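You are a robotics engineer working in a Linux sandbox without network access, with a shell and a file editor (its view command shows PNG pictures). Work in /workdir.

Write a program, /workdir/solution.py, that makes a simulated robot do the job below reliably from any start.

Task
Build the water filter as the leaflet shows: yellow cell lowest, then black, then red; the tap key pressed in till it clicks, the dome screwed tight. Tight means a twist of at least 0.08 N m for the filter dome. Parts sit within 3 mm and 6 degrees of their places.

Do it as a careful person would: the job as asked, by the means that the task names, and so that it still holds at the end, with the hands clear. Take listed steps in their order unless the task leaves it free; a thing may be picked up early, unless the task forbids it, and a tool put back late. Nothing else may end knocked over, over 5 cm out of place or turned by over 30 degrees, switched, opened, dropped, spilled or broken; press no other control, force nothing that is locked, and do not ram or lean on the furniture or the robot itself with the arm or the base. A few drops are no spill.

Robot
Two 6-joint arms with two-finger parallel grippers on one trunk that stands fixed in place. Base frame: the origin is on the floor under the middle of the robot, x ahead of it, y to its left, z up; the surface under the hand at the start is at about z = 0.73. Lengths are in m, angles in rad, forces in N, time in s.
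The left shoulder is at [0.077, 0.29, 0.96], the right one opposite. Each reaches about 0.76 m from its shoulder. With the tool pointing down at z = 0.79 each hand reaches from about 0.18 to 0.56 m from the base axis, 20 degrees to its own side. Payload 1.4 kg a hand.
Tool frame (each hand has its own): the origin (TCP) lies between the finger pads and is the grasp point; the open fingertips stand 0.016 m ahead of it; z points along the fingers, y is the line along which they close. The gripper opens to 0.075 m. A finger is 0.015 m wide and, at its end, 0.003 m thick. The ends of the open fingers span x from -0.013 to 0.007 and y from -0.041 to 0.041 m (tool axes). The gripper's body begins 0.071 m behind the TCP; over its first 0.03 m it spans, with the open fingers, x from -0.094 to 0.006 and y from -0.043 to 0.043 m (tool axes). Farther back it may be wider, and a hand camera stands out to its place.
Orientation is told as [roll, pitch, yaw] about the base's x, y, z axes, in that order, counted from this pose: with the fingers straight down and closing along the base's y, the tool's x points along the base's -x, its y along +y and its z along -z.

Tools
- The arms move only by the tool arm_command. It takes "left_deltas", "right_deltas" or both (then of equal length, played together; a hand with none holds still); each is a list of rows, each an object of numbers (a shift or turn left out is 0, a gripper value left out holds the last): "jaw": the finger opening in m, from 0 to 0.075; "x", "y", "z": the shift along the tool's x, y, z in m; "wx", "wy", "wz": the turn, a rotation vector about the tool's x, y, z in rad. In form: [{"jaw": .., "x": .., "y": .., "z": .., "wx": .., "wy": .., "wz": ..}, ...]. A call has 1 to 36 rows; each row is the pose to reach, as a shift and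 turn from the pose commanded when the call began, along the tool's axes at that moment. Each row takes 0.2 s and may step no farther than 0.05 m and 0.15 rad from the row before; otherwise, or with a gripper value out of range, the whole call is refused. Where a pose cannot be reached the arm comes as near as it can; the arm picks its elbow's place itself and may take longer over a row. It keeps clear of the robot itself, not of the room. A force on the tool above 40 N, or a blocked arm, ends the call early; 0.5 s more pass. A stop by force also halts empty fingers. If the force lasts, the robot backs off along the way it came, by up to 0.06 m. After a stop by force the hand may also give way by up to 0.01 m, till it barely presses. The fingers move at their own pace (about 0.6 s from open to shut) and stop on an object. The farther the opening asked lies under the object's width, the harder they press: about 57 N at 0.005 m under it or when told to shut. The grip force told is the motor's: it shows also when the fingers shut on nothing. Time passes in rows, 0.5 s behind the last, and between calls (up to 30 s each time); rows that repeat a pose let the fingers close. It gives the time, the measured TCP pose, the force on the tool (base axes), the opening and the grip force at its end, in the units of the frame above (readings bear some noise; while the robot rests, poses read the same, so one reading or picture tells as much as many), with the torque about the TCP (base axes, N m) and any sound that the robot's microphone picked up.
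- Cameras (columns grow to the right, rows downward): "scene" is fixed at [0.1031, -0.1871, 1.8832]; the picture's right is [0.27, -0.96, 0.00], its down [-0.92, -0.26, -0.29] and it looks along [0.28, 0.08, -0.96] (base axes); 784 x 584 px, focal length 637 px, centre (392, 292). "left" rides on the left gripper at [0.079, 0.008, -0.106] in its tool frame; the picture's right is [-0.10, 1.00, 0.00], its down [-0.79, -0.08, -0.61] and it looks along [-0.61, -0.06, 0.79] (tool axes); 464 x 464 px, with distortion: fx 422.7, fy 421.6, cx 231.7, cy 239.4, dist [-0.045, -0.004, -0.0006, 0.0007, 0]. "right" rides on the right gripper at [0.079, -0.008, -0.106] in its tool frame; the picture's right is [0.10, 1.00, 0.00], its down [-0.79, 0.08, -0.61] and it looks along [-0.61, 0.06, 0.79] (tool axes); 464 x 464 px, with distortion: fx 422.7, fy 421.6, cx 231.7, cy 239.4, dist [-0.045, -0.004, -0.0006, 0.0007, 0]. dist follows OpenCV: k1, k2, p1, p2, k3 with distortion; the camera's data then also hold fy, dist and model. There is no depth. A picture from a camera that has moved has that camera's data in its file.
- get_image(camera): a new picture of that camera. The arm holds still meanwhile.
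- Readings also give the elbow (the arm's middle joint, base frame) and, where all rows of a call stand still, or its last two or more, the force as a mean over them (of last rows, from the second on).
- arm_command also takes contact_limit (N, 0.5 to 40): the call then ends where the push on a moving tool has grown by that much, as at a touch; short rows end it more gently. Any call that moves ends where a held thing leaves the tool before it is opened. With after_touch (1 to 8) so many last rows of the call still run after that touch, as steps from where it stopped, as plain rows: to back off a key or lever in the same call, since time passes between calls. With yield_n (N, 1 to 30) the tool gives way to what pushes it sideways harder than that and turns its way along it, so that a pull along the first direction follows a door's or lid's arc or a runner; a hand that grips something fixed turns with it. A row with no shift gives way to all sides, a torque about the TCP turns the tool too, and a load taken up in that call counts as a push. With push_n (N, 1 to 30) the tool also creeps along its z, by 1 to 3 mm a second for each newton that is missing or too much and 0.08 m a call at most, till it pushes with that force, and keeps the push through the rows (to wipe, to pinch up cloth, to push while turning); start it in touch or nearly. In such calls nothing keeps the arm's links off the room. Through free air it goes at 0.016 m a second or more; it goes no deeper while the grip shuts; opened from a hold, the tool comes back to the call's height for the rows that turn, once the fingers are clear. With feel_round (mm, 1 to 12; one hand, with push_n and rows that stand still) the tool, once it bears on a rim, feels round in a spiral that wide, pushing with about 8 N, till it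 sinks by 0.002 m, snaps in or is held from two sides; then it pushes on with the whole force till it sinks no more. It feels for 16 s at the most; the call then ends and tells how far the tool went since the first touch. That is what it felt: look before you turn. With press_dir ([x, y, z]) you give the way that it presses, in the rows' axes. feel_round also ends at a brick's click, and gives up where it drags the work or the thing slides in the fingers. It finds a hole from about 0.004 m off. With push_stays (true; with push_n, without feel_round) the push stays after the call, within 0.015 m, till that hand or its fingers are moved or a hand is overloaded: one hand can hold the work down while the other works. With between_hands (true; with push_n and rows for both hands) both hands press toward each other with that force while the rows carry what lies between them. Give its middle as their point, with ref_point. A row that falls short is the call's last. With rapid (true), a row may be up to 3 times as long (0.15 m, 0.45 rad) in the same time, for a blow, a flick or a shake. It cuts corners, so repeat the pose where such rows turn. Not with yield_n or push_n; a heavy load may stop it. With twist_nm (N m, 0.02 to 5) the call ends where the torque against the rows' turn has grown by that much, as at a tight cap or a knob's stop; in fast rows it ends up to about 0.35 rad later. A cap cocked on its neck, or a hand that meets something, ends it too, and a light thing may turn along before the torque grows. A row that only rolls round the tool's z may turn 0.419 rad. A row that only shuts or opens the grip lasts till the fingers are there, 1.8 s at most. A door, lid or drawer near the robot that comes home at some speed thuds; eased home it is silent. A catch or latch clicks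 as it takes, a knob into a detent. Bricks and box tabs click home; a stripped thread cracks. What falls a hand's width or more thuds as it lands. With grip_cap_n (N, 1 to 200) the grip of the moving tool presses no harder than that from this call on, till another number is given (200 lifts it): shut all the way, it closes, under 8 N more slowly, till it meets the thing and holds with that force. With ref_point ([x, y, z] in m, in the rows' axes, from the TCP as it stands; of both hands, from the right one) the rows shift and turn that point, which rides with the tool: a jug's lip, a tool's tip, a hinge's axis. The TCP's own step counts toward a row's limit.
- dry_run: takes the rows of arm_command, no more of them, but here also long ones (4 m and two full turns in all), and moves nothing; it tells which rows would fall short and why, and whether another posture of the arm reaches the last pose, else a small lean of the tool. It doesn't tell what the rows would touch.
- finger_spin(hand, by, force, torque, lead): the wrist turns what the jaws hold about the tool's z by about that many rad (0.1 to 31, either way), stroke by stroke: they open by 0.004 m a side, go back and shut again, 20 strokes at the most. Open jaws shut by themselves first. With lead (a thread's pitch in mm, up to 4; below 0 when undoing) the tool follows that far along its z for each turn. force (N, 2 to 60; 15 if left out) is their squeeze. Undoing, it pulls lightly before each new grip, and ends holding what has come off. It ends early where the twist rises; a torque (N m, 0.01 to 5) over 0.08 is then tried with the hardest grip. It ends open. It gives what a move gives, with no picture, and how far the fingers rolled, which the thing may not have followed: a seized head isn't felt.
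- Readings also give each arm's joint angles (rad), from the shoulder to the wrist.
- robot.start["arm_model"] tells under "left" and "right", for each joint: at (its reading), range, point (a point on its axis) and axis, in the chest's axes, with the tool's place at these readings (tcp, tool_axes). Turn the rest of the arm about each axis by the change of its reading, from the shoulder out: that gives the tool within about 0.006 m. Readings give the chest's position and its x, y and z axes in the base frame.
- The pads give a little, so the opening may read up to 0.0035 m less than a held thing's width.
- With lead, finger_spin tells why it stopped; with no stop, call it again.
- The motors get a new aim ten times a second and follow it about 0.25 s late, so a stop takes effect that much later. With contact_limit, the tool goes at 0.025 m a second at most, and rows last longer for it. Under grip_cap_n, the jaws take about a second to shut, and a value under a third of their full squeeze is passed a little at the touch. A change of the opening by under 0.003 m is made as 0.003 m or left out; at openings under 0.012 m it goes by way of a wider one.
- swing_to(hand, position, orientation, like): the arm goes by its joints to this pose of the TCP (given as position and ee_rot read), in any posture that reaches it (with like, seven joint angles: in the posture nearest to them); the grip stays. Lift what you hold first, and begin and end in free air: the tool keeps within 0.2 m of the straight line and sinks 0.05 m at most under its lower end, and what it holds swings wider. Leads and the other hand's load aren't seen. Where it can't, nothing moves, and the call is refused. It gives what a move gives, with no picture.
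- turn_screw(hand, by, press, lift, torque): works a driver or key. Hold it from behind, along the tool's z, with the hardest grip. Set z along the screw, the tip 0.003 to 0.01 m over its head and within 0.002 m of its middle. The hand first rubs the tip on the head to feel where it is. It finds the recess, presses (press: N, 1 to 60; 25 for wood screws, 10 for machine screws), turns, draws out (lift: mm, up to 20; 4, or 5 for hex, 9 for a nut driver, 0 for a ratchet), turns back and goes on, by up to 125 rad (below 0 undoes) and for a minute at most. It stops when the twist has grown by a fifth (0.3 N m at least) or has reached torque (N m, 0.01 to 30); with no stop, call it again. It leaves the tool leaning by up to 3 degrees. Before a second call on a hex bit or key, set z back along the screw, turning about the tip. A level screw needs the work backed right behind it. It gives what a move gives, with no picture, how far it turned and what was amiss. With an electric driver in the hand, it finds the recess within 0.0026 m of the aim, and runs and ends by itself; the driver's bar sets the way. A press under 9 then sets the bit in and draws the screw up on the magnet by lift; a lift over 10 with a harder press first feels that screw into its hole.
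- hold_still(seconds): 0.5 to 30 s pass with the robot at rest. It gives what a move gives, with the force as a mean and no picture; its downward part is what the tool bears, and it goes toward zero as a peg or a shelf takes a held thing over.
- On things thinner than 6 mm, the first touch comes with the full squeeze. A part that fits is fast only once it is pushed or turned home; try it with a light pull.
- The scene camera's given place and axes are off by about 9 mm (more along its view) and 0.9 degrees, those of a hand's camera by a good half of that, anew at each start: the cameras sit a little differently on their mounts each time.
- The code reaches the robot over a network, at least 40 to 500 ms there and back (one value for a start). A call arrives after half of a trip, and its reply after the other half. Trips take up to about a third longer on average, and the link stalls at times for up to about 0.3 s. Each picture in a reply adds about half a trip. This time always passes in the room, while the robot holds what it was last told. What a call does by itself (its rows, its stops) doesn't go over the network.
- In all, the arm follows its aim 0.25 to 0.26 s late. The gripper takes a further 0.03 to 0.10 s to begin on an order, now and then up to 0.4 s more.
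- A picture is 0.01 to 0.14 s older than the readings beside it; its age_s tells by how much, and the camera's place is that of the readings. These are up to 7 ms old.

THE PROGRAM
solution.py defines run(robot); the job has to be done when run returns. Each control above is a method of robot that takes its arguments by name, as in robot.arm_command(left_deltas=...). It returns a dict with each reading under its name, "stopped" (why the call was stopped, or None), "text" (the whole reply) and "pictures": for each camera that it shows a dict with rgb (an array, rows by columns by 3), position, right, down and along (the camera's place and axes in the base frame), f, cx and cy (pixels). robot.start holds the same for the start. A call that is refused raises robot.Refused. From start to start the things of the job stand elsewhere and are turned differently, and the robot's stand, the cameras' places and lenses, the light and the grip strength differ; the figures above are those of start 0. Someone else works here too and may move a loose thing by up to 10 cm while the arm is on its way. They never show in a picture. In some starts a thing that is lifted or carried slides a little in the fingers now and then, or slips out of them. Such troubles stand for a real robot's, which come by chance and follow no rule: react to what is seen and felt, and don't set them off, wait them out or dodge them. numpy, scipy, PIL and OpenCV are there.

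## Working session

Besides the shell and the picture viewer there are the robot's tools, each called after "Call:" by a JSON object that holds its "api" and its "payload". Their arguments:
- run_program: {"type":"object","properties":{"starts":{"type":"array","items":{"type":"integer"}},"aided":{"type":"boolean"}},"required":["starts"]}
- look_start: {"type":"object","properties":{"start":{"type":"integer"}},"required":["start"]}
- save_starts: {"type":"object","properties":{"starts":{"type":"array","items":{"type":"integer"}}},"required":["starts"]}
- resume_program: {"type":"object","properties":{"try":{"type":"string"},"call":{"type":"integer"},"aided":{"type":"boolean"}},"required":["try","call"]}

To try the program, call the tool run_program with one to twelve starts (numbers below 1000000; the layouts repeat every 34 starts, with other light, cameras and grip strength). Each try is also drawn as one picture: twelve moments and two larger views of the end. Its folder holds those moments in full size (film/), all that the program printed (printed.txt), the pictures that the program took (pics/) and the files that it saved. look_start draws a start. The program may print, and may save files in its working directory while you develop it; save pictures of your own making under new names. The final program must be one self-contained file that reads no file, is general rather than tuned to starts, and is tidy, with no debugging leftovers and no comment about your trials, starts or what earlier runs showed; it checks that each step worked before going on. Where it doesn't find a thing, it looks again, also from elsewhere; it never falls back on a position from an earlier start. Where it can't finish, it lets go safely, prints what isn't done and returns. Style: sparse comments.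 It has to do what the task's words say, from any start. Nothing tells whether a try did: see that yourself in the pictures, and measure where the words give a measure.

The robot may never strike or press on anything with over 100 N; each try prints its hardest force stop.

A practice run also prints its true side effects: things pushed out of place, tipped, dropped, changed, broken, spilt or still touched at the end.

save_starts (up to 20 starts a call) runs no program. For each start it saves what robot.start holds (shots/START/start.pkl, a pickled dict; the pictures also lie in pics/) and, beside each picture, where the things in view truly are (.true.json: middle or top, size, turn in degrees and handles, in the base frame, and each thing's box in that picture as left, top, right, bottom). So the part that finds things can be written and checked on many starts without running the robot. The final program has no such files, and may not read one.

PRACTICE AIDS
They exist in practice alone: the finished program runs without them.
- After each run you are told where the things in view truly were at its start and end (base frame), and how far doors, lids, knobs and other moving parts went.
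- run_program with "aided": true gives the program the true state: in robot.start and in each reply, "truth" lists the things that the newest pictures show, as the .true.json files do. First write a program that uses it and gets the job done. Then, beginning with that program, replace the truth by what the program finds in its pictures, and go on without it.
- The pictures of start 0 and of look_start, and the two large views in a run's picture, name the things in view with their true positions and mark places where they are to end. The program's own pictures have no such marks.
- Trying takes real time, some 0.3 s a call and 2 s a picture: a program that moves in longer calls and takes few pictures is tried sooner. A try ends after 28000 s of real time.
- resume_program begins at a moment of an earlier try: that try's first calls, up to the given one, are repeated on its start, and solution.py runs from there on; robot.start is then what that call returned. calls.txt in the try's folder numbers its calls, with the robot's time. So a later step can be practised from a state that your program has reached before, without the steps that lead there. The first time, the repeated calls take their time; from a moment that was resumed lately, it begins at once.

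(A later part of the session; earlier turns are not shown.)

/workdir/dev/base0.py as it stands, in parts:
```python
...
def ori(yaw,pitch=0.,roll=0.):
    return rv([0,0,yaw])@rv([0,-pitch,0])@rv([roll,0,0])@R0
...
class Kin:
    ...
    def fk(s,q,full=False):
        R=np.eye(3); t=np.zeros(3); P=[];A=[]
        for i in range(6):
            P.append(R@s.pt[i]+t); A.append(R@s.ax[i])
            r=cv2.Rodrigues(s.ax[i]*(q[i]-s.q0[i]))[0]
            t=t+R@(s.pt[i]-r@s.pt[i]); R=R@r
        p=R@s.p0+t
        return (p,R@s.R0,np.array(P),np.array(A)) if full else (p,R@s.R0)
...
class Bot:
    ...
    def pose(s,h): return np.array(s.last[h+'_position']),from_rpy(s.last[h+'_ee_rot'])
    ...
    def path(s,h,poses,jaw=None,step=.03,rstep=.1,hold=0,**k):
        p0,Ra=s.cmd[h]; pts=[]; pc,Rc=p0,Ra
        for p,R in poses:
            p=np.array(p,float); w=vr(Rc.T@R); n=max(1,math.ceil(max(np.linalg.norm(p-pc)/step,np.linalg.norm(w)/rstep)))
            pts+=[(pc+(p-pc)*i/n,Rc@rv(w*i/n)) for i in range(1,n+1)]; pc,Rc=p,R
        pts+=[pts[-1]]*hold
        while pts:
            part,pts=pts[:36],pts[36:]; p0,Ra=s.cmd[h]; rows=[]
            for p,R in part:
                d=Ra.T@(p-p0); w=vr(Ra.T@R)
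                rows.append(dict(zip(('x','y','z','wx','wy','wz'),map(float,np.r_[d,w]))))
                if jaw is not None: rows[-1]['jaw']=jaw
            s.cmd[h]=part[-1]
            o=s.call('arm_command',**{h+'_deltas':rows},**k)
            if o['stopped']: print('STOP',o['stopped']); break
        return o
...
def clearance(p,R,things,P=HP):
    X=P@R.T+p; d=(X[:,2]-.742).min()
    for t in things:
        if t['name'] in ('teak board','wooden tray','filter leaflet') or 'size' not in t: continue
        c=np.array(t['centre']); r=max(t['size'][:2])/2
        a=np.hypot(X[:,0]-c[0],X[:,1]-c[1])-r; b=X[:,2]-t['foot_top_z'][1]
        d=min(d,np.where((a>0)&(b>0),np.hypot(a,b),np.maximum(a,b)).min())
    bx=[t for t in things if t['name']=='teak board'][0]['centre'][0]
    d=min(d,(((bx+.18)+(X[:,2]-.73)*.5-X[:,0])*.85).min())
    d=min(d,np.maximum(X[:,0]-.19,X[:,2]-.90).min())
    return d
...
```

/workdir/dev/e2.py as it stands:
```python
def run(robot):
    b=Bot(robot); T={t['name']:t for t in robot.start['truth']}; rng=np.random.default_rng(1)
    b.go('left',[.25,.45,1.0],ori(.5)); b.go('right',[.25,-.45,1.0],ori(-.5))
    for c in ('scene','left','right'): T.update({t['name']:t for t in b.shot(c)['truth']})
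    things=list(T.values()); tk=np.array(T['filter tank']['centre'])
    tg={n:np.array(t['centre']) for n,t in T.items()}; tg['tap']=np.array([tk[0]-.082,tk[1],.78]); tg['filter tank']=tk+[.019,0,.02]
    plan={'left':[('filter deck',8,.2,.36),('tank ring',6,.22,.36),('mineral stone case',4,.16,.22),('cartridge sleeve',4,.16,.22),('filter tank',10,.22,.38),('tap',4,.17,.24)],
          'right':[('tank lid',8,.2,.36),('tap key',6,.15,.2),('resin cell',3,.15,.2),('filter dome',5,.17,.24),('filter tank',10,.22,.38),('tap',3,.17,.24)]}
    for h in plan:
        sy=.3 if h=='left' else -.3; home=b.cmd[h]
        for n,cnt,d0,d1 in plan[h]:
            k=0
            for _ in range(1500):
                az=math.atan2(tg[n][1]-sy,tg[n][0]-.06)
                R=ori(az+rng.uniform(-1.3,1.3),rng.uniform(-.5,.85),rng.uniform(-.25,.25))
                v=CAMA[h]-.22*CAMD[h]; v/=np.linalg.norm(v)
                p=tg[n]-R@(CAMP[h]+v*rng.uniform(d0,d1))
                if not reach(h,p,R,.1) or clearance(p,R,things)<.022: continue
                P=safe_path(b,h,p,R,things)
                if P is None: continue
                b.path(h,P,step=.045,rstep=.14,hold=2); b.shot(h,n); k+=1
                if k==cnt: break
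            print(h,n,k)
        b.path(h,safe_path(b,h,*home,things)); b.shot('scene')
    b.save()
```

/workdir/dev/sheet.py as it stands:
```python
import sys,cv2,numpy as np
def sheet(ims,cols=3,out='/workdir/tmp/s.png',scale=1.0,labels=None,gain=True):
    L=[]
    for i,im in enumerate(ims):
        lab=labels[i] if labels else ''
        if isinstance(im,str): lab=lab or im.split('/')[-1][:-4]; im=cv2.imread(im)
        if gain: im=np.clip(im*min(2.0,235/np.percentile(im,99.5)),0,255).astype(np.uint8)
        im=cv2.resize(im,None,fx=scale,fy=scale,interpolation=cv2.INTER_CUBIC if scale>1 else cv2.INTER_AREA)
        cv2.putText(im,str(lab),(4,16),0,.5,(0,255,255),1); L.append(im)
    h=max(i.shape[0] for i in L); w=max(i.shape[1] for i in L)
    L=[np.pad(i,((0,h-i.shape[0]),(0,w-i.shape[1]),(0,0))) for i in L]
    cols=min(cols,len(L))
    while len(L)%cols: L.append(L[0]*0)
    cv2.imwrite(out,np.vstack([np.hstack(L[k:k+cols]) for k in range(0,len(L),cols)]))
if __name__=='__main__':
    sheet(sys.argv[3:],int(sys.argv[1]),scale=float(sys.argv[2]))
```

Call:
{"api": "run_program", "payload": {"starts": [0,9,27], "aided": true}}

```text
start 0: the program ran to its end; ended at 200 s after 151 calls; force stops 0; side effects: none; picture: runs/004_start0/film.png
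truly, at the start (base frame, m): mineral stone case middle [0.52, 0.14, 0.765], turned -90.0 degrees; filter deck middle [0.385, 0.175, 0.755], turned -90.0 degrees; cartridge sleeve middle [0.303, -0.02, 0.774], turned 49.0 degrees; sand cell middle [0.319, -0.194, 0.752], turned -147.0 degrees; charcoal cell middle [0.585, -0.145, 0.752], turned 146.0 degrees; resin cell middle [0.581, -0.255, 0.752], turned -18.0 degrees; tank ring middle [0.385, 0.363, 0.784], turned -84.0 degrees; tank lid middle [0.452, -0.419, 0.761], turned -134.0 degrees; tap key middle [0.365, -0.25, 0.752], turned -9.0 degrees; filter dome middle [0.489, -0.141, 0.771], turned 179.0 degrees; filter tank middle [0.461, 0.0, 0.804], turned -90.0 degrees; teak board middle [0.46, 0.0, 0.742], turned -90.0 degrees; red checked towel middle [0.424, -0.737, 0.751], its own corners [[0.417, -0.645, 0.731], [0.355, -0.778, 0.731], [0.43, -0.826, 0.741], [0.454, -0.665, 0.731]], 25% lying open; wooden tray middle [-0.02, -0.615, 0.741], turned 0.0 degrees
truly, at the end (base frame, m): mineral stone case middle [0.52, 0.14, 0.765], turned -90.0 degrees; filter deck middle [0.385, 0.175, 0.755], turned -90.0 degrees; cartridge sleeve middle [0.303, -0.02, 0.774], turned 49.0 degrees; sand cell middle [0.319, -0.194, 0.752], turned -147.0 degrees; charcoal cell middle [0.585, -0.145, 0.752], turned 146.0 degrees; resin cell middle [0.581, -0.255, 0.752], turned -18.0 degrees; tank ring middle [0.385, 0.363, 0.784], turned -84.0 degrees; tank lid middle [0.452, -0.419, 0.761], turned -134.0 degrees; tap key middle [0.365, -0.25, 0.752], turned -9.0 degrees; filter dome middle [0.489, -0.141, 0.771], turned 179.0 degrees; red checked towel middle [0.424, -0.737, 0.751], its own corners [[0.417, -0.645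, 0.731], [0.355, -0.778, 0.731], [0.43, -0.826, 0.741], [0.454, -0.665, 0.731]], 25% lying open; wooden tray middle [-0.02, -0.615, 0.741], turned 0.0 degrees
STOP stopped in row 11 (left hand): the arm was blocked (forearm on something outside); the commanded pose is now the measured one
left filter deck 8
left tank ring 6
left mineral stone case 4
left cartridge sleeve 4
left filter tank 10
left tap 4
right tank lid 8
right tap key 6
right resin cell 3
right filter dome 5
right filter tank 10
right tap 3

start 9: the program ran to its end; ended at 228 s after 151 calls; force stops 1, the hardest at 48 N; side effects: filter sleeve on the floor; picture: runs/004_start9/film.png
truly, at the start (base frame, m): mineral stone case middle [0.586, 0.165, 0.765], turned -117.0 degrees; filter deck middle [0.355, 0.222, 0.755], turned 23.0 degrees; cartridge sleeve middle [0.285, 0.059, 0.774], turned 100.0 degrees; sand cell middle [0.591, -0.38, 0.752], turned -19.0 degrees; charcoal cell middle [0.58, -0.131, 0.752], turned 73.0 degrees; resin cell middle [0.514, -0.443, 0.746], turned 22.0 degrees; tank ring middle [0.413, 0.409, 0.784], turned 85.0 degrees; tank lid middle [0.337, -0.304, 0.761], turned 120.0 degrees; tap key middle [0.447, -0.146, 0.752], turned -35.0 degrees; filter dome middle [0.562, -0.198, 0.771], turned 81.0 degrees; filter tank middle [0.461, 0.0, 0.804], turned -90.0 degrees; teak board middle [0.46, 0.0, 0.742], turned -90.0 degrees; red checked towel middle [0.424, -0.737, 0.751], its own corners [[0.417, -0.645, 0.731], [0.355, -0.778, 0.731], [0.43, -0.826, 0.741], [0.454, -0.665, 0.731]], 25% lying open
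truly, at the end (base frame, m): mineral stone case middle [0.586, 0.165, 0.765], turned -117.0 degrees; filter deck middle [0.355, 0.222, 0.755], turned 23.0 degrees; sand cell middle [0.591, -0.38, 0.752], turned -19.0 degrees; charcoal cell middle [0.58, -0.131, 0.752], turned 73.0 degrees; resin cell middle [0.514, -0.443, 0.746], turned 22.0 degrees; tank ring middle [0.413, 0.409, 0.784], turned 85.0 degrees; tank lid middle [0.337, -0.304, 0.761], turned 120.0 degrees; tap key middle [0.447, -0.146, 0.752], turned -35.0 degrees; filter dome middle [0.504, -0.188, 0.771], turned 81.0 degrees; red checked towel middle [0.424, -0.737, 0.751], its own corners [[0.417, -0.645, 0.731], [0.355, -0.778, 0.731], [0.43, -0.826, 0.741], [0.454, -0.665, 0.731]], 25% lying open; wooden tray middle [-0.02, -0.615, 0.741], turned 0.0 degrees
left filter deck 8
STOP stopped in row 9 (left hand): the arm was blocked (forearm on something outside); the commanded pose is now the measured one
STOP stopped in row 8 (left hand): the force on the tool passed its limit at 48 N (the readings are from after the stop); the commanded pose is now the measured one
left tank ring 6
left mineral stone case 4
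left cartridge sleeve 4
left filter tank 10
left tap 4
right tank lid 8
right tap key 6
right resin cell 3
right filter dome 5
right filter tank 10
right tap 3

start 27: the program ran to its end; ended at 219 s after 151 calls; force stops 0; side effects: none; picture: runs/004_start27/film.png
truly, at the start (base frame, m): mineral stone case middle [0.568, 0.225, 0.765], turned 15.0 degrees; filter deck middle [0.385, 0.175, 0.755], turned -90.0 degrees; cartridge sleeve middle [0.319, 0.01, 0.774], turned -16.0 degrees; sand cell middle [0.513, -0.454, 0.746], turned 177.0 degrees; charcoal cell middle [0.595, -0.206, 0.752], turned 122.0 degrees; resin cell middle [0.377, -0.17, 0.752], turned 128.0 degrees; tank ring middle [0.417, 0.361, 0.784], turned 129.0 degrees; tank lid middle [0.374, -0.371, 0.761], turned 92.0 degrees; tap key middle [0.612, -0.302, 0.752], turned -34.0 degrees; filter dome middle [0.29, -0.174, 0.771], turned 55.0 degrees; filter tank middle [0.461, 0.0, 0.804], turned -90.0 degrees; teak board middle [0.46, 0.0, 0.742], turned -90.0 degrees; red checked towel middle [0.424, -0.737, 0.751], its own corners [[0.417, -0.645, 0.731], [0.355, -0.778, 0.731], [0.43, -0.826, 0.741], [0.454, -0.665, 0.731]], 25% lying open; wooden tray middle [-0.02, -0.615, 0.741], turned 0.0 degrees
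truly, at the end (base frame, m): mineral stone case middle [0.568, 0.225, 0.765], turned 15.0 degrees; filter deck middle [0.385, 0.175, 0.755], turned -90.0 degrees; cartridge sleeve middle [0.319, 0.01, 0.774], turned -16.0 degrees; sand cell middle [0.513, -0.454, 0.746], turned 177.0 degrees; charcoal cell middle [0.595, -0.206, 0.752], turned 122.0 degrees; resin cell middle [0.377, -0.17, 0.752], turned 128.0 degrees; tank ring middle [0.417, 0.361, 0.784], turned 129.0 degrees; tank lid middle [0.374, -0.371, 0.761], turned 92.0 degrees; tap key middle [0.612, -0.302, 0.752], turned -34.0 degrees; filter dome middle [0.29, -0.174, 0.771], turned 55.0 degrees; red checked towel middle [0.424, -0.737, 0.751], its own corners [[0.417, -0.645, 0.731], [0.355, -0.778, 0.731], [0.43, -0.826, 0.741], [0.454, -0.665, 0.731]], 25% lying open; wooden tray middle [-0.02, -0.615, 0.741], turned 0.0 degrees
STOP stopped in row 10 (left hand): the arm was blocked (forearm on something outside); the commanded pose is now the measured one
left filter deck 8
left tank ring 6
left mineral stone case 4
left cartridge sleeve 4
left filter tank 10
left tap 4
right tank lid 8
right tap key 6
right resin cell 3
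right filter dome 5
right filter tank 10
right tap 3
```

```bash
cd /workdir; ls runs; cat runs/00[4-6]*/printed.txt
```

```text
003_start0
004_start0
004_start27
004_start9
STOP stopped in row 11 (left hand): the arm was blocked (forearm on something outside); the commanded pose is now the measured one
left filter deck 8
left tank ring 6
left mineral stone case 4
left cartridge sleeve 4
left filter tank 10
left tap 4
right tank lid 8
right tap key 6
right resin cell 3
right filter dome 5
right filter tank 10
right tap 3
STOP stopped in row 10 (left hand): the arm was blocked (forearm on something outside); the commanded pose is now the measured one
left filter deck 8
left tank ring 6
left mineral stone case 4
left cartridge sleeve 4
left filter tank 10
left tap 4
right tank lid 8
right tap key 6
right resin cell 3
right filter dome 5
right filter tank 10
right tap 3
left filter deck 8
STOP stopped in row 9 (left hand): the arm was blocked (forearm on something outside); the commanded pose is now the measured one
STOP stopped in row 8 (left hand): the force on the tool passed its limit at 48 N (the readings are from after the stop); the commanded pose is now the measured one
left tank ring 6
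left mineral stone case 4
left cartridge sleeve 4
left filter tank 10
left tap 4
right tank lid 8
right tap key 6
right resin cell 3
right filter dome 5
right filter tank 10
right tap 3
```

```bash
cd /workdir; cat > tmp/t.py <<'E'
import sys; sys.path.insert(0,'dev')
from base0 import *
from sheet import sheet
np.set_printoptions(precision=3,suppress=True,linewidth=150)
for r in ('0','9','27'):
    s,L=pickle.load(open(f'runs/004_start{r}/log.pkl','rb'))
    K=Kin(s,'left')
    for i,l in enumerate(L):
        if l['stopped']:
            q=np.array(l['left_joint angles'])[[0,1,3,4,5,6]]
            print(r,i,l['left_position'],l['left_ee_rot'],q,K.fk(q,True)[2][2:],l['left_wrist_force'])
    prev=None
    for i,l in enumerate(L):
        for t in l['truth']:
            if t['name']=='filter dome' and t['centre']!=prev: print(r,i,t['centre'],l.get('right_position'),l.get('t')); prev=t['centre']
s,L=pickle.load(open(f'runs/004_start0/log.pkl','rb'))
V=[(i,l['tag'],list(l['pictures'].values())[0]['rgb'][:,:,::-1].copy()) for i,l in enumerate(L) if l['pictures']]
sel=[v for v in V if v[1] in ('mineral stone case','cartridge sleeve','tap')][:12]
sheet([v[2] for v in sel],4,labels=[v[0] for v in sel])
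sel=[v for v in V if v[1] in ('tap key','filter dome')][:11]+[v for v in V if v[1]=='tap'][-1:]
sheet([v[2] for v in sel],4,labels=[v[0] for v in sel],out='tmp/s2.png')
E
python3 tmp/t.py
```

```text
0 0 [0.2451, 0.3974, 1.0062] [-0.045, 0.058, 0.368] [-0.489 -0.014  1.747  1.47   1.532 -0.12 ] [[0.075 0.308 1.224]
 [0.297 0.426 1.244]
 [0.327 0.442 1.167]
 [0.291 0.421 1.134]] [-0.2, -0.4, 0.7]
0 0 [0.489, -0.141, 0.771] [0.2687, -0.4553, 0.9794] 3.0
9 23 [0.373, 0.3795, 0.9571] [-0.114, 0.058, 1.18] [-0.407  0.267  1.628  1.208  1.449  0.778] [[0.142 0.335 1.215]
 [0.373 0.435 1.194]
 [0.412 0.452 1.121]
 [0.379 0.433 1.085]] [0.6, 0.0, 0.5]
9 31 [0.3602, 0.3837, 0.9623] [-0.265, -0.419, -0.429] [-0.426  0.182  1.703  1.187  1.084 -0.894] [[0.121 0.328 1.22 ]
 [0.351 0.432 1.201]
 [0.391 0.45  1.13 ]
 [0.364 0.42  1.096]] [-0.3, -0.1, 0.8]
9 0 [0.562, -0.198, 0.771] [0.2798, -0.4344, 0.978] 2.5
9 115 [0.504, -0.188, 0.771] [0.5416, -0.219, 0.834] 176.6
27 0 [0.2425, 0.3995, 1.0065] [-0.028, 0.073, 0.372] [-0.49  -0.007  1.744  1.482  1.552 -0.119] [[0.076 0.309 1.224]
 [0.298 0.427 1.243]
 [0.328 0.443 1.166]
 [0.291 0.422 1.134]] [0.0, -1.0, 0.1]
27 0 [0.29, -0.174, 0.771] [0.2686, -0.4578, 0.9795] 2.8
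```

View /workdir/tmp/s.png

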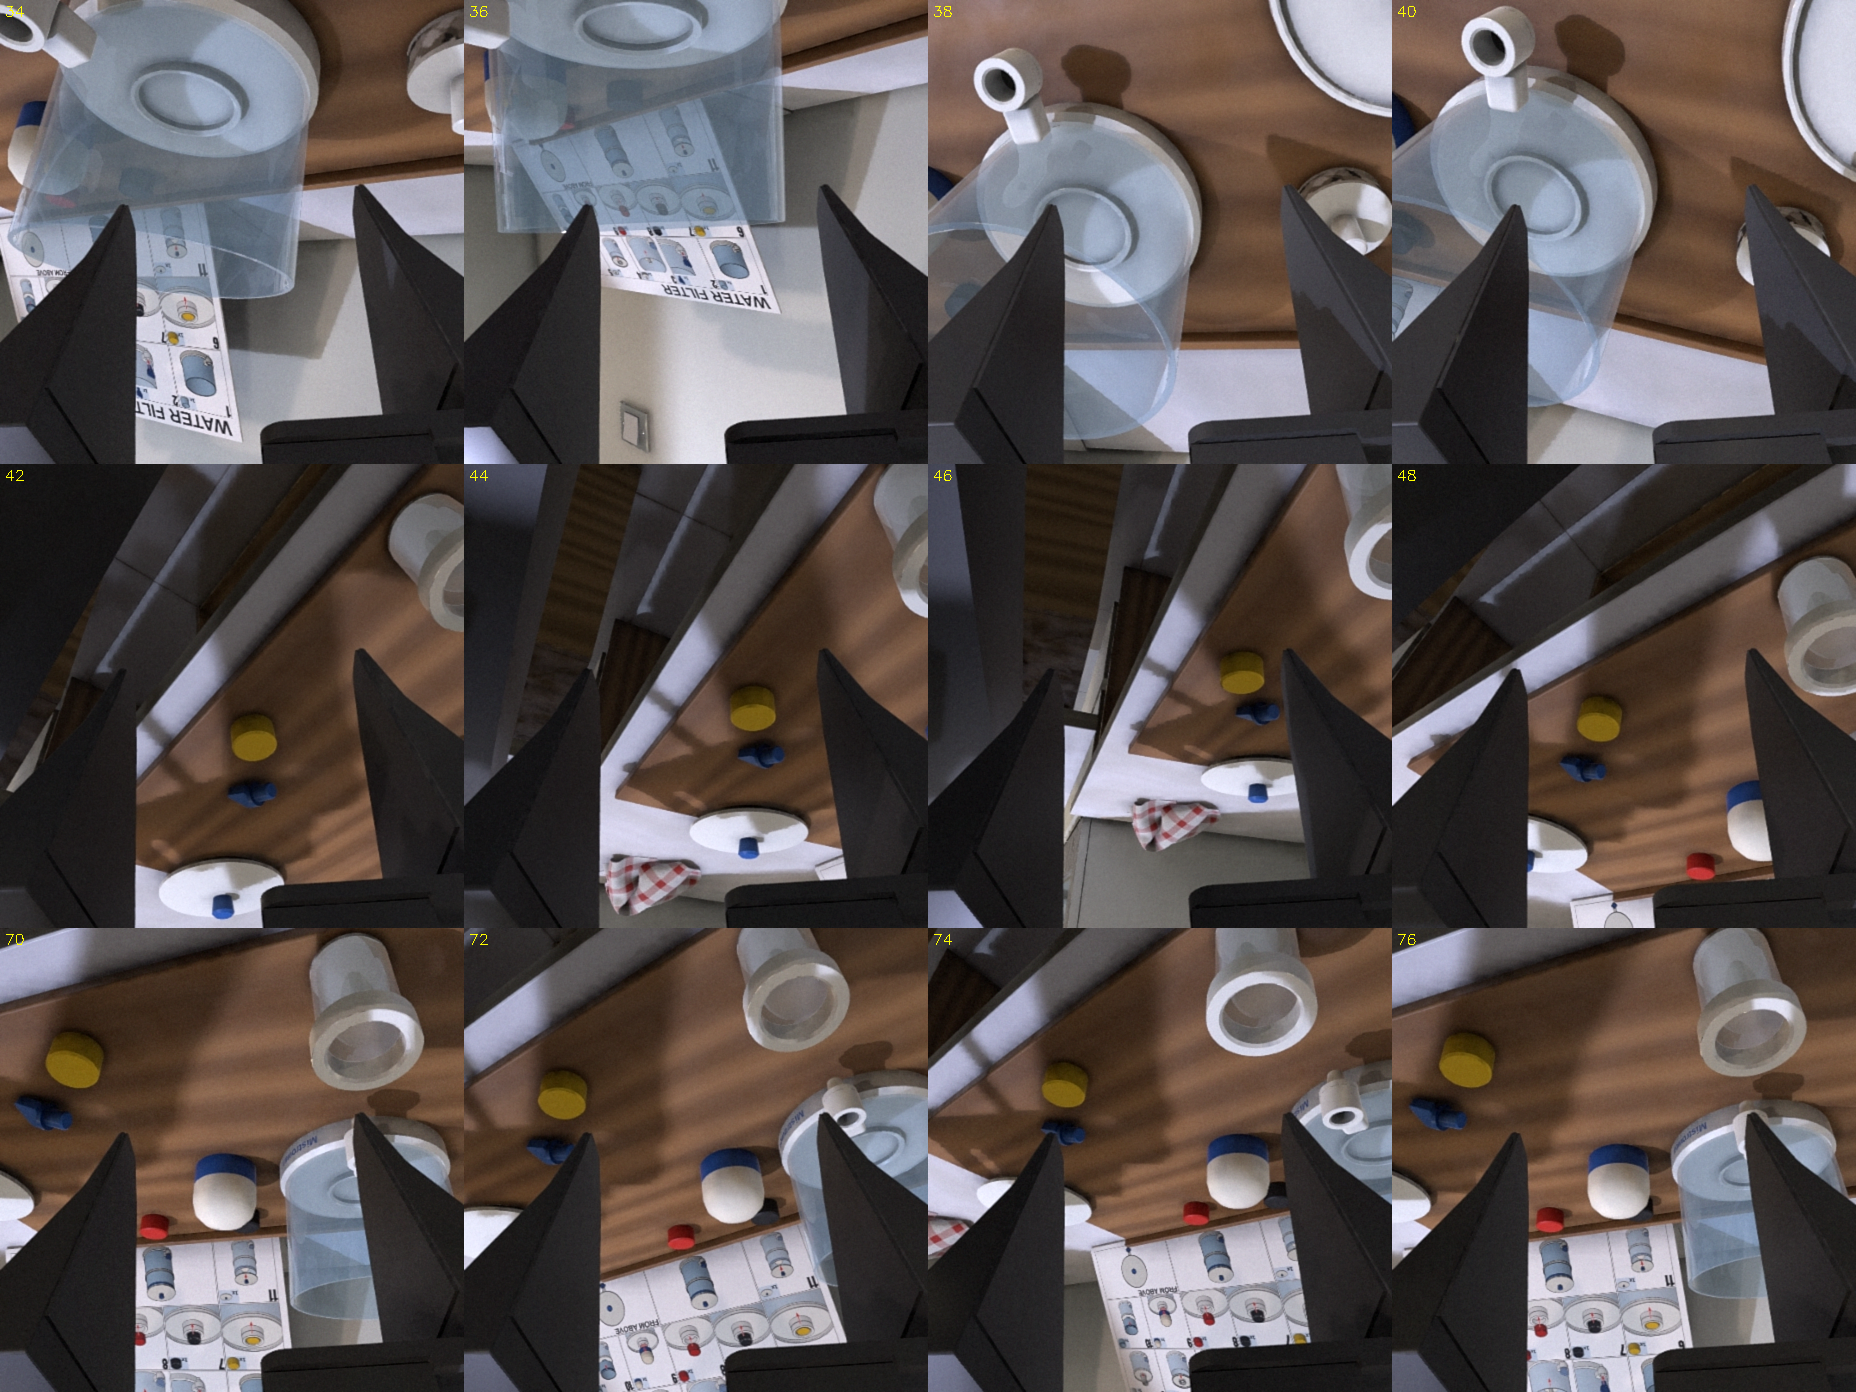

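View /workdir/tmp/s2.png

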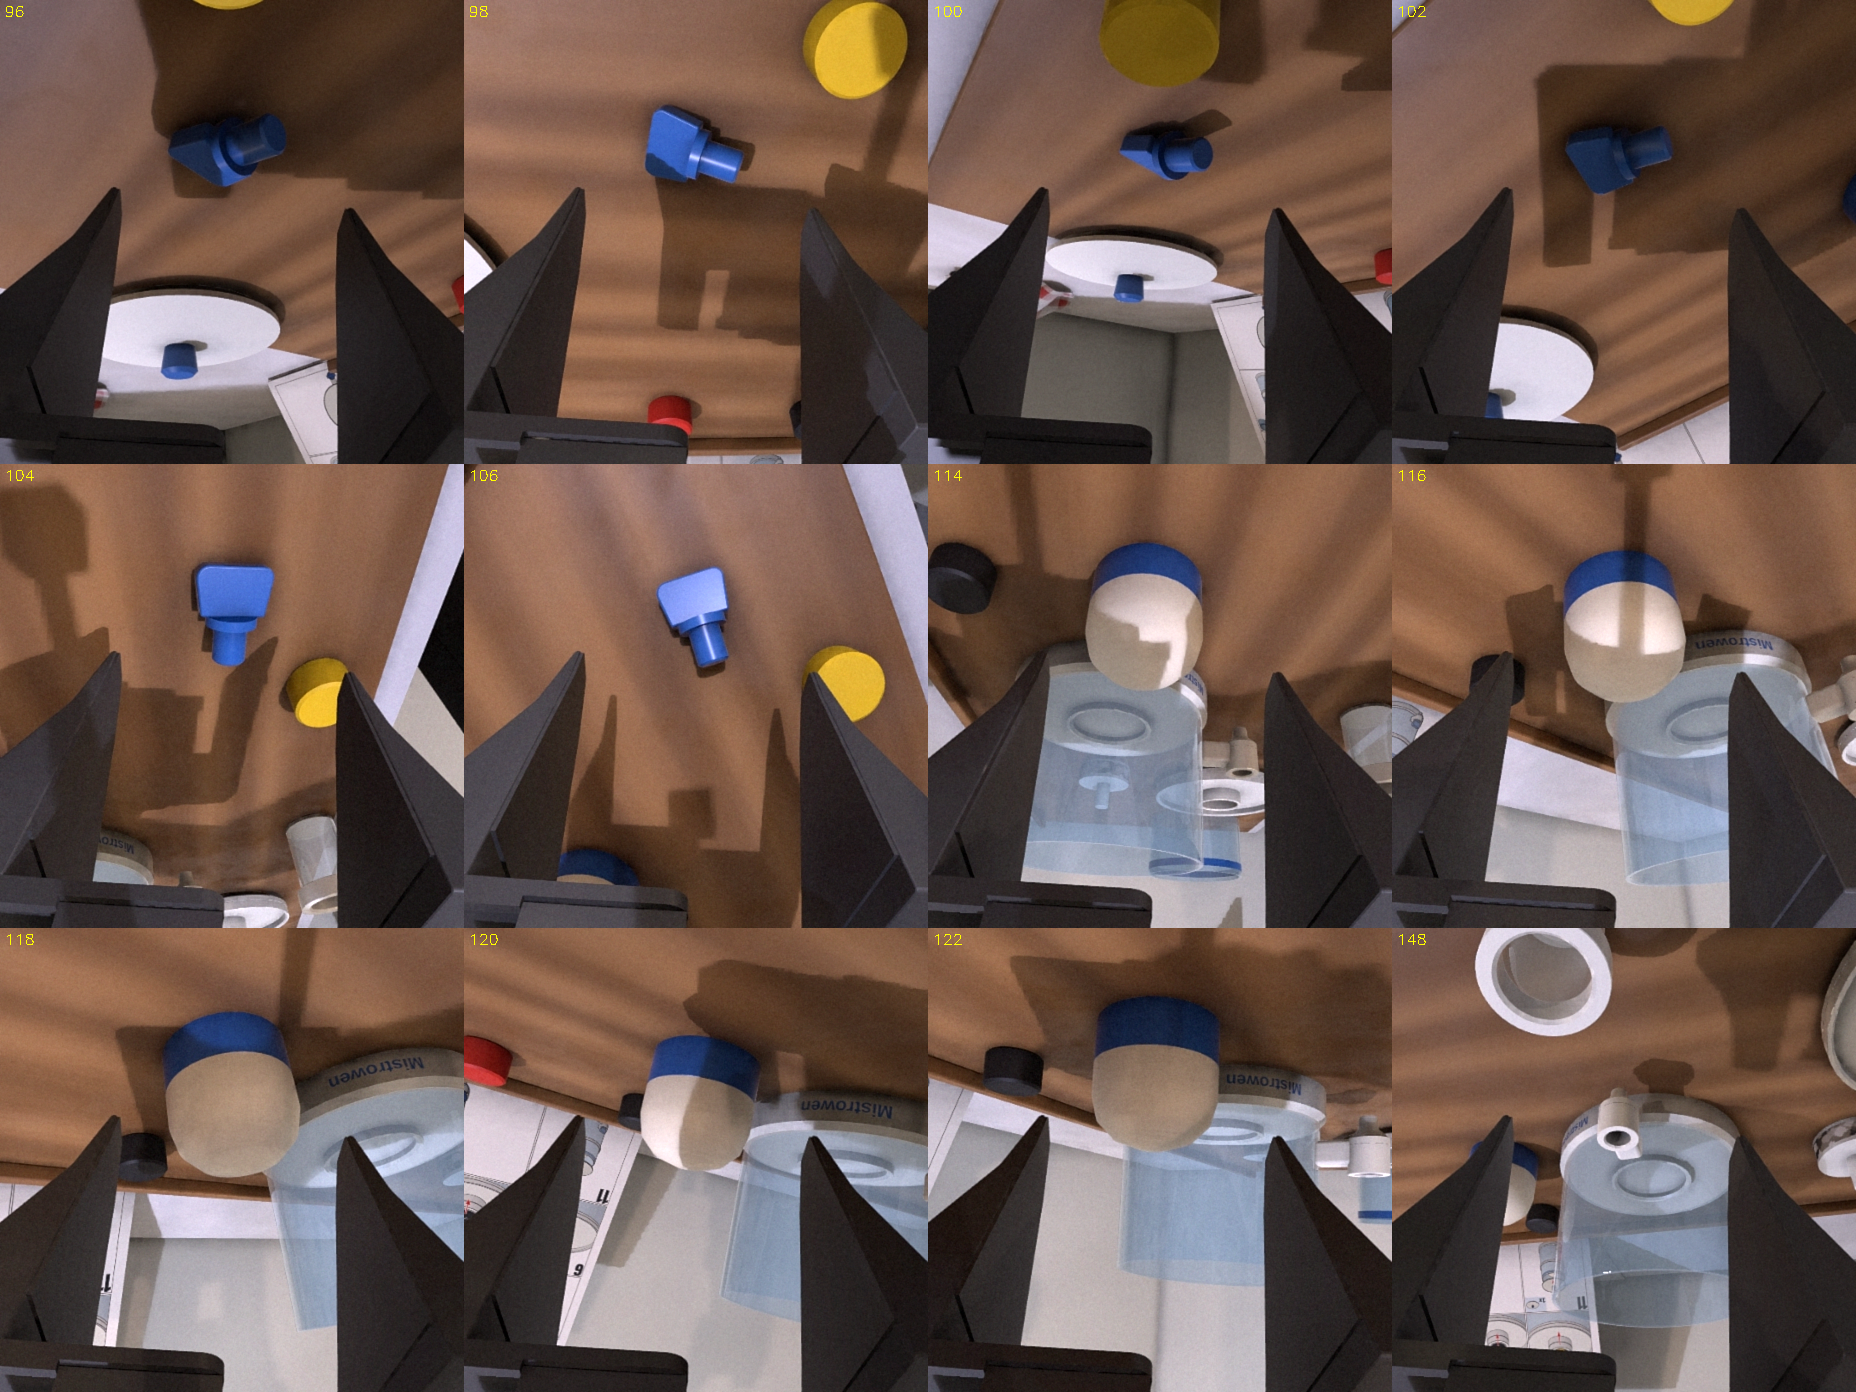

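```bash
cd /workdir; python3 - <<'E'
s=open('dev/base0.py').read()
s=s.replace("if o['stopped']: print('STOP',o['stopped']); break","if o['stopped']: print('STOP',o['stopped']); s.cmd[h]=s.pose(h); break")
s=s.replace("    d=min(d,np.maximum(X[:,0]-.19","    by=[t for t in things if t['name']=='teak board'][0]['centre'][1]\n    d=min(d,by+.48-X[:,1].max(),by+.41-(p-.1662*R[:,2]-.044*R[:,0])[1])\n    d=min(d,np.maximum(X[:,0]-.19")
open('dev/base0.py','w').write(s)
s=open('dev/e2.py').read()
s=s.replace("[.25,.45,1.0],ori(.5)","[.25,.33,1.0],ori(.1)").replace("default_rng(1)","default_rng(int(robot.start['left_position'][0]*1e4))")
open('dev/e2.py','w').write(s)
E
cat dev/base0.py dev/e2.py > solution.py
```

```text
(no output)
```

Call:
{"api": "run_program", "payload": {"starts": [0,7,21,28], "aided": true}}

```text
start 0: the program ran to its end; ended at 179 s after 151 calls; force stops 0; side effects: none; picture: runs/005_start0/film.png
truly, at the start (base frame, m): mineral stone case middle [0.52, 0.14, 0.765], turned -90.0 degrees; filter deck middle [0.385, 0.175, 0.755], turned -90.0 degrees; cartridge sleeve middle [0.303, -0.02, 0.774], turned 49.0 degrees; sand cell middle [0.319, -0.194, 0.752], turned -147.0 degrees; charcoal cell middle [0.585, -0.145, 0.752], turned 146.0 degrees; resin cell middle [0.581, -0.255, 0.752], turned -18.0 degrees; tank ring middle [0.385, 0.363, 0.784], turned -84.0 degrees; tank lid middle [0.452, -0.419, 0.761], turned -134.0 degrees; tap key middle [0.365, -0.25, 0.752], turned -9.0 degrees; filter dome middle [0.489, -0.141, 0.771], turned 179.0 degrees; filter tank middle [0.461, 0.0, 0.804], turned -90.0 degrees; teak board middle [0.46, 0.0, 0.742], turned -90.0 degrees; red checked towel middle [0.424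, -0.737, 0.751], its own corners [[0.417, -0.645, 0.731], [0.355, -0.778, 0.731], [0.43, -0.826, 0.741], [0.454, -0.665, 0.731]], 25% lying open; wooden tray middle [-0.02, -0.615, 0.741], turned 0.0 degrees
truly, at the end (base frame, m): mineral stone case middle [0.52, 0.14, 0.765], turned -90.0 degrees; filter deck middle [0.385, 0.175, 0.755], turned -90.0 degrees; cartridge sleeve middle [0.303, -0.02, 0.774], turned 49.0 degrees; sand cell middle [0.319, -0.194, 0.752], turned -147.0 degrees; charcoal cell middle [0.585, -0.145, 0.752], turned 146.0 degrees; resin cell middle [0.581, -0.255, 0.752], turned -18.0 degrees; tank ring middle [0.385, 0.363, 0.784], turned -84.0 degrees; tank lid middle [0.452, -0.419, 0.761], turned -134.0 degrees; tap key middle [0.365, -0.25, 0.752], turned -9.0 degrees; filter dome middle [0.489, -0.141, 0.771], turned 179.0 degrees; red checked towel middle [0.424, -0.737, 0.751], its own corners [[0.417, -0.645, 0.731], [0.355, -0.778, 0.731], [0.43, -0.826, 0.741], [0.454, -0.665, 0.731]], 25% lying open; wooden tray middle [-0.02, -0.615, 0.741], turned 0.0 degrees
left filter deck 8
left tank ring 6
left mineral stone case 4
left cartridge sleeve 4
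left filter tank 10
left tap 4
right tank lid 8
right tap key 6
right resin cell 3
right filter dome 5
right filter tank 10
right tap 3

start 7: the program ran to its end; ended at 210 s after 151 calls; force stops 0; side effects: none; picture: runs/005_start7/film.png
truly, at the start (base frame, m): mineral stone case middle [0.483, 0.204, 0.765], turned -4.0 degrees; filter deck middle [0.335, 0.225, 0.755], turned -90.0 degrees; cartridge sleeve middle [0.544, 0.342, 0.774], turned 83.0 degrees; sand cell middle [0.55, -0.324, 0.752], turned -154.0 degrees; charcoal cell middle [0.317, -0.127, 0.752], turned 60.0 degrees; resin cell middle [0.452, -0.172, 0.752], turned 21.0 degrees; tank ring middle [0.365, 0.436, 0.784], turned -172.0 degrees; tank lid middle [0.301, -0.293, 0.761], turned 150.0 degrees; tap key middle [0.288, -0.074, 0.752], turned -114.0 degrees; filter dome middle [0.253, 0.018, 0.771], turned -55.0 degrees; filter tank middle [0.411, 0.05, 0.804], turned -90.0 degrees; teak board middle [0.41, 0.05, 0.742], turned -90.0 degrees
truly, at the end (base frame, m): mineral stone case middle [0.483, 0.204, 0.765], turned -4.0 degrees; filter deck middle [0.335, 0.225, 0.755], turned -90.0 degrees; cartridge sleeve middle [0.544, 0.342, 0.774], turned 83.0 degrees; sand cell middle [0.55, -0.324, 0.752], turned -154.0 degrees; charcoal cell middle [0.317, -0.127, 0.752], turned 60.0 degrees; resin cell middle [0.452, -0.172, 0.752], turned 21.0 degrees; tank ring middle [0.365, 0.436, 0.784], turned -172.0 degrees; tank lid middle [0.301, -0.293, 0.761], turned 150.0 degrees; tap key middle [0.288, -0.074, 0.752], turned -114.0 degrees; filter dome middle [0.253, 0.018, 0.771], turned -55.0 degrees; red checked towel middle [0.374, -0.687,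 0.751], its own corners [[0.367, -0.595, 0.731], [0.305, -0.728, 0.731], [0.38, -0.776, 0.741], [0.404, -0.615, 0.731]], 25% lying open; filter tank middle [0.411, 0.05, 0.804], turned -90.0 degrees; teak board middle [0.41, 0.05, 0.742], turned -90.0 degrees; wooden tray middle [-0.07, -0.565, 0.741], turned 0.0 degrees
left filter deck 8
left tank ring 6
left mineral stone case 4
left cartridge sleeve 4
left filter tank 10
left tap 4
right tank lid 8
right tap key 6
right resin cell 3
right filter dome 5
right filter tank 10
right tap 3

start 21: the program ran to its end; ended at 205 s after 151 calls; force stops 0; side effects: none; picture: runs/005_start21/film.png
truly, at the start (base frame, m): mineral stone case middle [0.52, 0.14, 0.765], turned -90.0 degrees; filter deck middle [0.402, 0.194, 0.755], turned -90.0 degrees; cartridge sleeve middle [0.574, 0.205, 0.774], turned 87.0 degrees; sand cell middle [0.565, -0.374, 0.752], turned -67.0 degrees; charcoal cell middle [0.604, -0.141, 0.752], turned 14.0 degrees; resin cell middle [0.302, -0.017, 0.752], turned -140.0 degrees; tank ring middle [0.492, 0.371, 0.784], turned 85.0 degrees; tank lid middle [0.403, -0.345, 0.761], turned -136.0 degrees; tap key middle [0.398, -0.209, 0.752], turned 97.0 degrees; filter dome middle [0.318, -0.089, 0.771], turned 5.0 degrees; filter tank middle [0.461, 0.0, 0.804], turned -90.0 degrees; teak board middle [0.46, 0.0, 0.742], turned -90.0 degrees
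truly, at the end (base frame, m): mineral stone case middle [0.52, 0.14, 0.765], turned -90.0 degrees; filter deck middle [0.402, 0.194, 0.755], turned -90.0 degrees; cartridge sleeve middle [0.574, 0.205, 0.774], turned 87.0 degrees; sand cell middle [0.565, -0.374, 0.752], turned -67.0 degrees; charcoal cell middle [0.604, -0.141, 0.752], turned 14.0 degrees; resin cell middle [0.302, -0.017, 0.752], turned -140.0 degrees; tank ring middle [0.559, 0.351, 0.784], turned 99.0 degrees; tank lid middle [0.403, -0.345, 0.761], turned -136.0 degrees; tap key middle [0.398, -0.209, 0.752], turned 97.0 degrees; filter dome middle [0.318, -0.089, 0.771], turned 5.0 degrees; red checked towel middle [0.424, -0.737, 0.751], its own corners [[0.417, -0.645, 0.731], [0.355, -0.778, 0.731], [0.43, -0.826, 0.741], [0.454, -0.665, 0.731]], 25% lying open; wooden tray middle [-0.02, -0.615, 0.741], turned 0.0 degrees
left filter deck 8
left tank ring 6
left mineral stone case 4
left cartridge sleeve 4
left filter tank 10
left tap 4
right tank lid 8
right tap key 6
right resin cell 3
right filter dome 5
right filter tank 10
right tap 3

start 28: the program ran to its end; ended at 176 s after 139 calls; force stops 0; side effects: none; picture: runs/005_start28/film.png
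truly, at the start (base frame, m): mineral stone case middle [0.549, 0.258, 0.765], turned 105.0 degrees; filter deck middle [0.335, 0.275, 0.755], turned -90.0 degrees; cartridge sleeve middle [0.47, 0.265, 0.774], turned -62.0 degrees; sand cell middle [0.459, -0.052, 0.752], turned -74.0 degrees; charcoal cell middle [0.345, -0.123, 0.752], turned -176.0 degrees; resin cell middle [0.389, -0.036, 0.752], turned 114.0 degrees; tank ring middle [0.483, 0.456, 0.784], turned -3.0 degrees; tank lid middle [0.303, -0.261, 0.761], turned -81.0 degrees; tap key middle [0.547, 0.134, 0.752], turned -83.0 degrees; filter dome middle [0.314, -0.057, 0.771], turned 86.0 degrees; filter tank middle [0.411, 0.1, 0.804], turned -90.0 degrees; teak board middle [0.41, 0.1, 0.742], turned -90.0 degrees
truly, at the end (base frame, m): mineral stone case middle [0.549, 0.258, 0.765], turned 105.0 degrees; filter deck middle [0.335, 0.275, 0.755], turned -90.0 degrees; cartridge sleeve middle [0.47, 0.265, 0.774], turned -62.0 degrees; sand cell middle [0.459, -0.052, 0.752], turned -74.0 degrees; charcoal cell middle [0.345, -0.123, 0.752], turned -176.0 degrees; resin cell middle [0.389, -0.036, 0.752], turned 114.0 degrees; tank ring middle [0.483, 0.456, 0.784], turned -3.0 degrees; tank lid middle [0.303, -0.261, 0.761], turned -81.0 degrees; tap key middle [0.547, 0.134, 0.752], turned -83.0 degrees; filter dome middle [0.272, -0.126, 0.771], turned 87.0 degrees; red checked towel middle [0.374, -0.637, 0.751], its own corners [[0.367, -0.545, 0.731], [0.305, -0.678, 0.731], [0.38, -0.726, 0.741], [0.404, -0.565, 0.731]], 25% lying open; filter tank middle [0.411, 0.1, 0.804], turned -90.0 degrees; teak board middle [0.41, 0.1, 0.742], turned -90.0 degrees; wooden tray middle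 [-0.07, -0.515, 0.741], turned 0.0 degrees
left filter deck 8
left tank ring 6
left mineral stone case 4
left cartridge sleeve 4
left filter tank 10
left tap 4
right tank lid 8
right tap key 0
right resin cell 3
right filter dome 5
right filter tank 10
right tap 3
```

```bash
cd /workdir; grep -H STOP runs/005*/printed.txt; du -sh runs; df -h . | tail -1
```

```text
553M	runs
/dev/vda        252G  2.1G   80G   3% /
```

```bash
cd /workdir; cat > tmp/t.py <<'E'
import sys; sys.path.insert(0,'dev')
from base0 import *
from sheet import sheet
s,L=pickle.load(open(f'runs/005_start0/log.pkl','rb'))
V=[(i,l['tag'],list(l['pictures'].values())[0]['rgb'][:,:,::-1].copy()) for i,l in enumerate(L) if l['pictures']]
g=lambda n:[v for v in V if v[1]==n]
sel=g('filter deck')[:3]+g('mineral stone case')[:2]+g('cartridge sleeve')[:2]+g('tank ring')[:2]+g('tap')[:2]+g('tank lid')[:1]
sheet([v[2][:330] for v in sel],4,labels=[v[0] for v in sel])
E
python3 tmp/t.py
```

```text
(no output)
```

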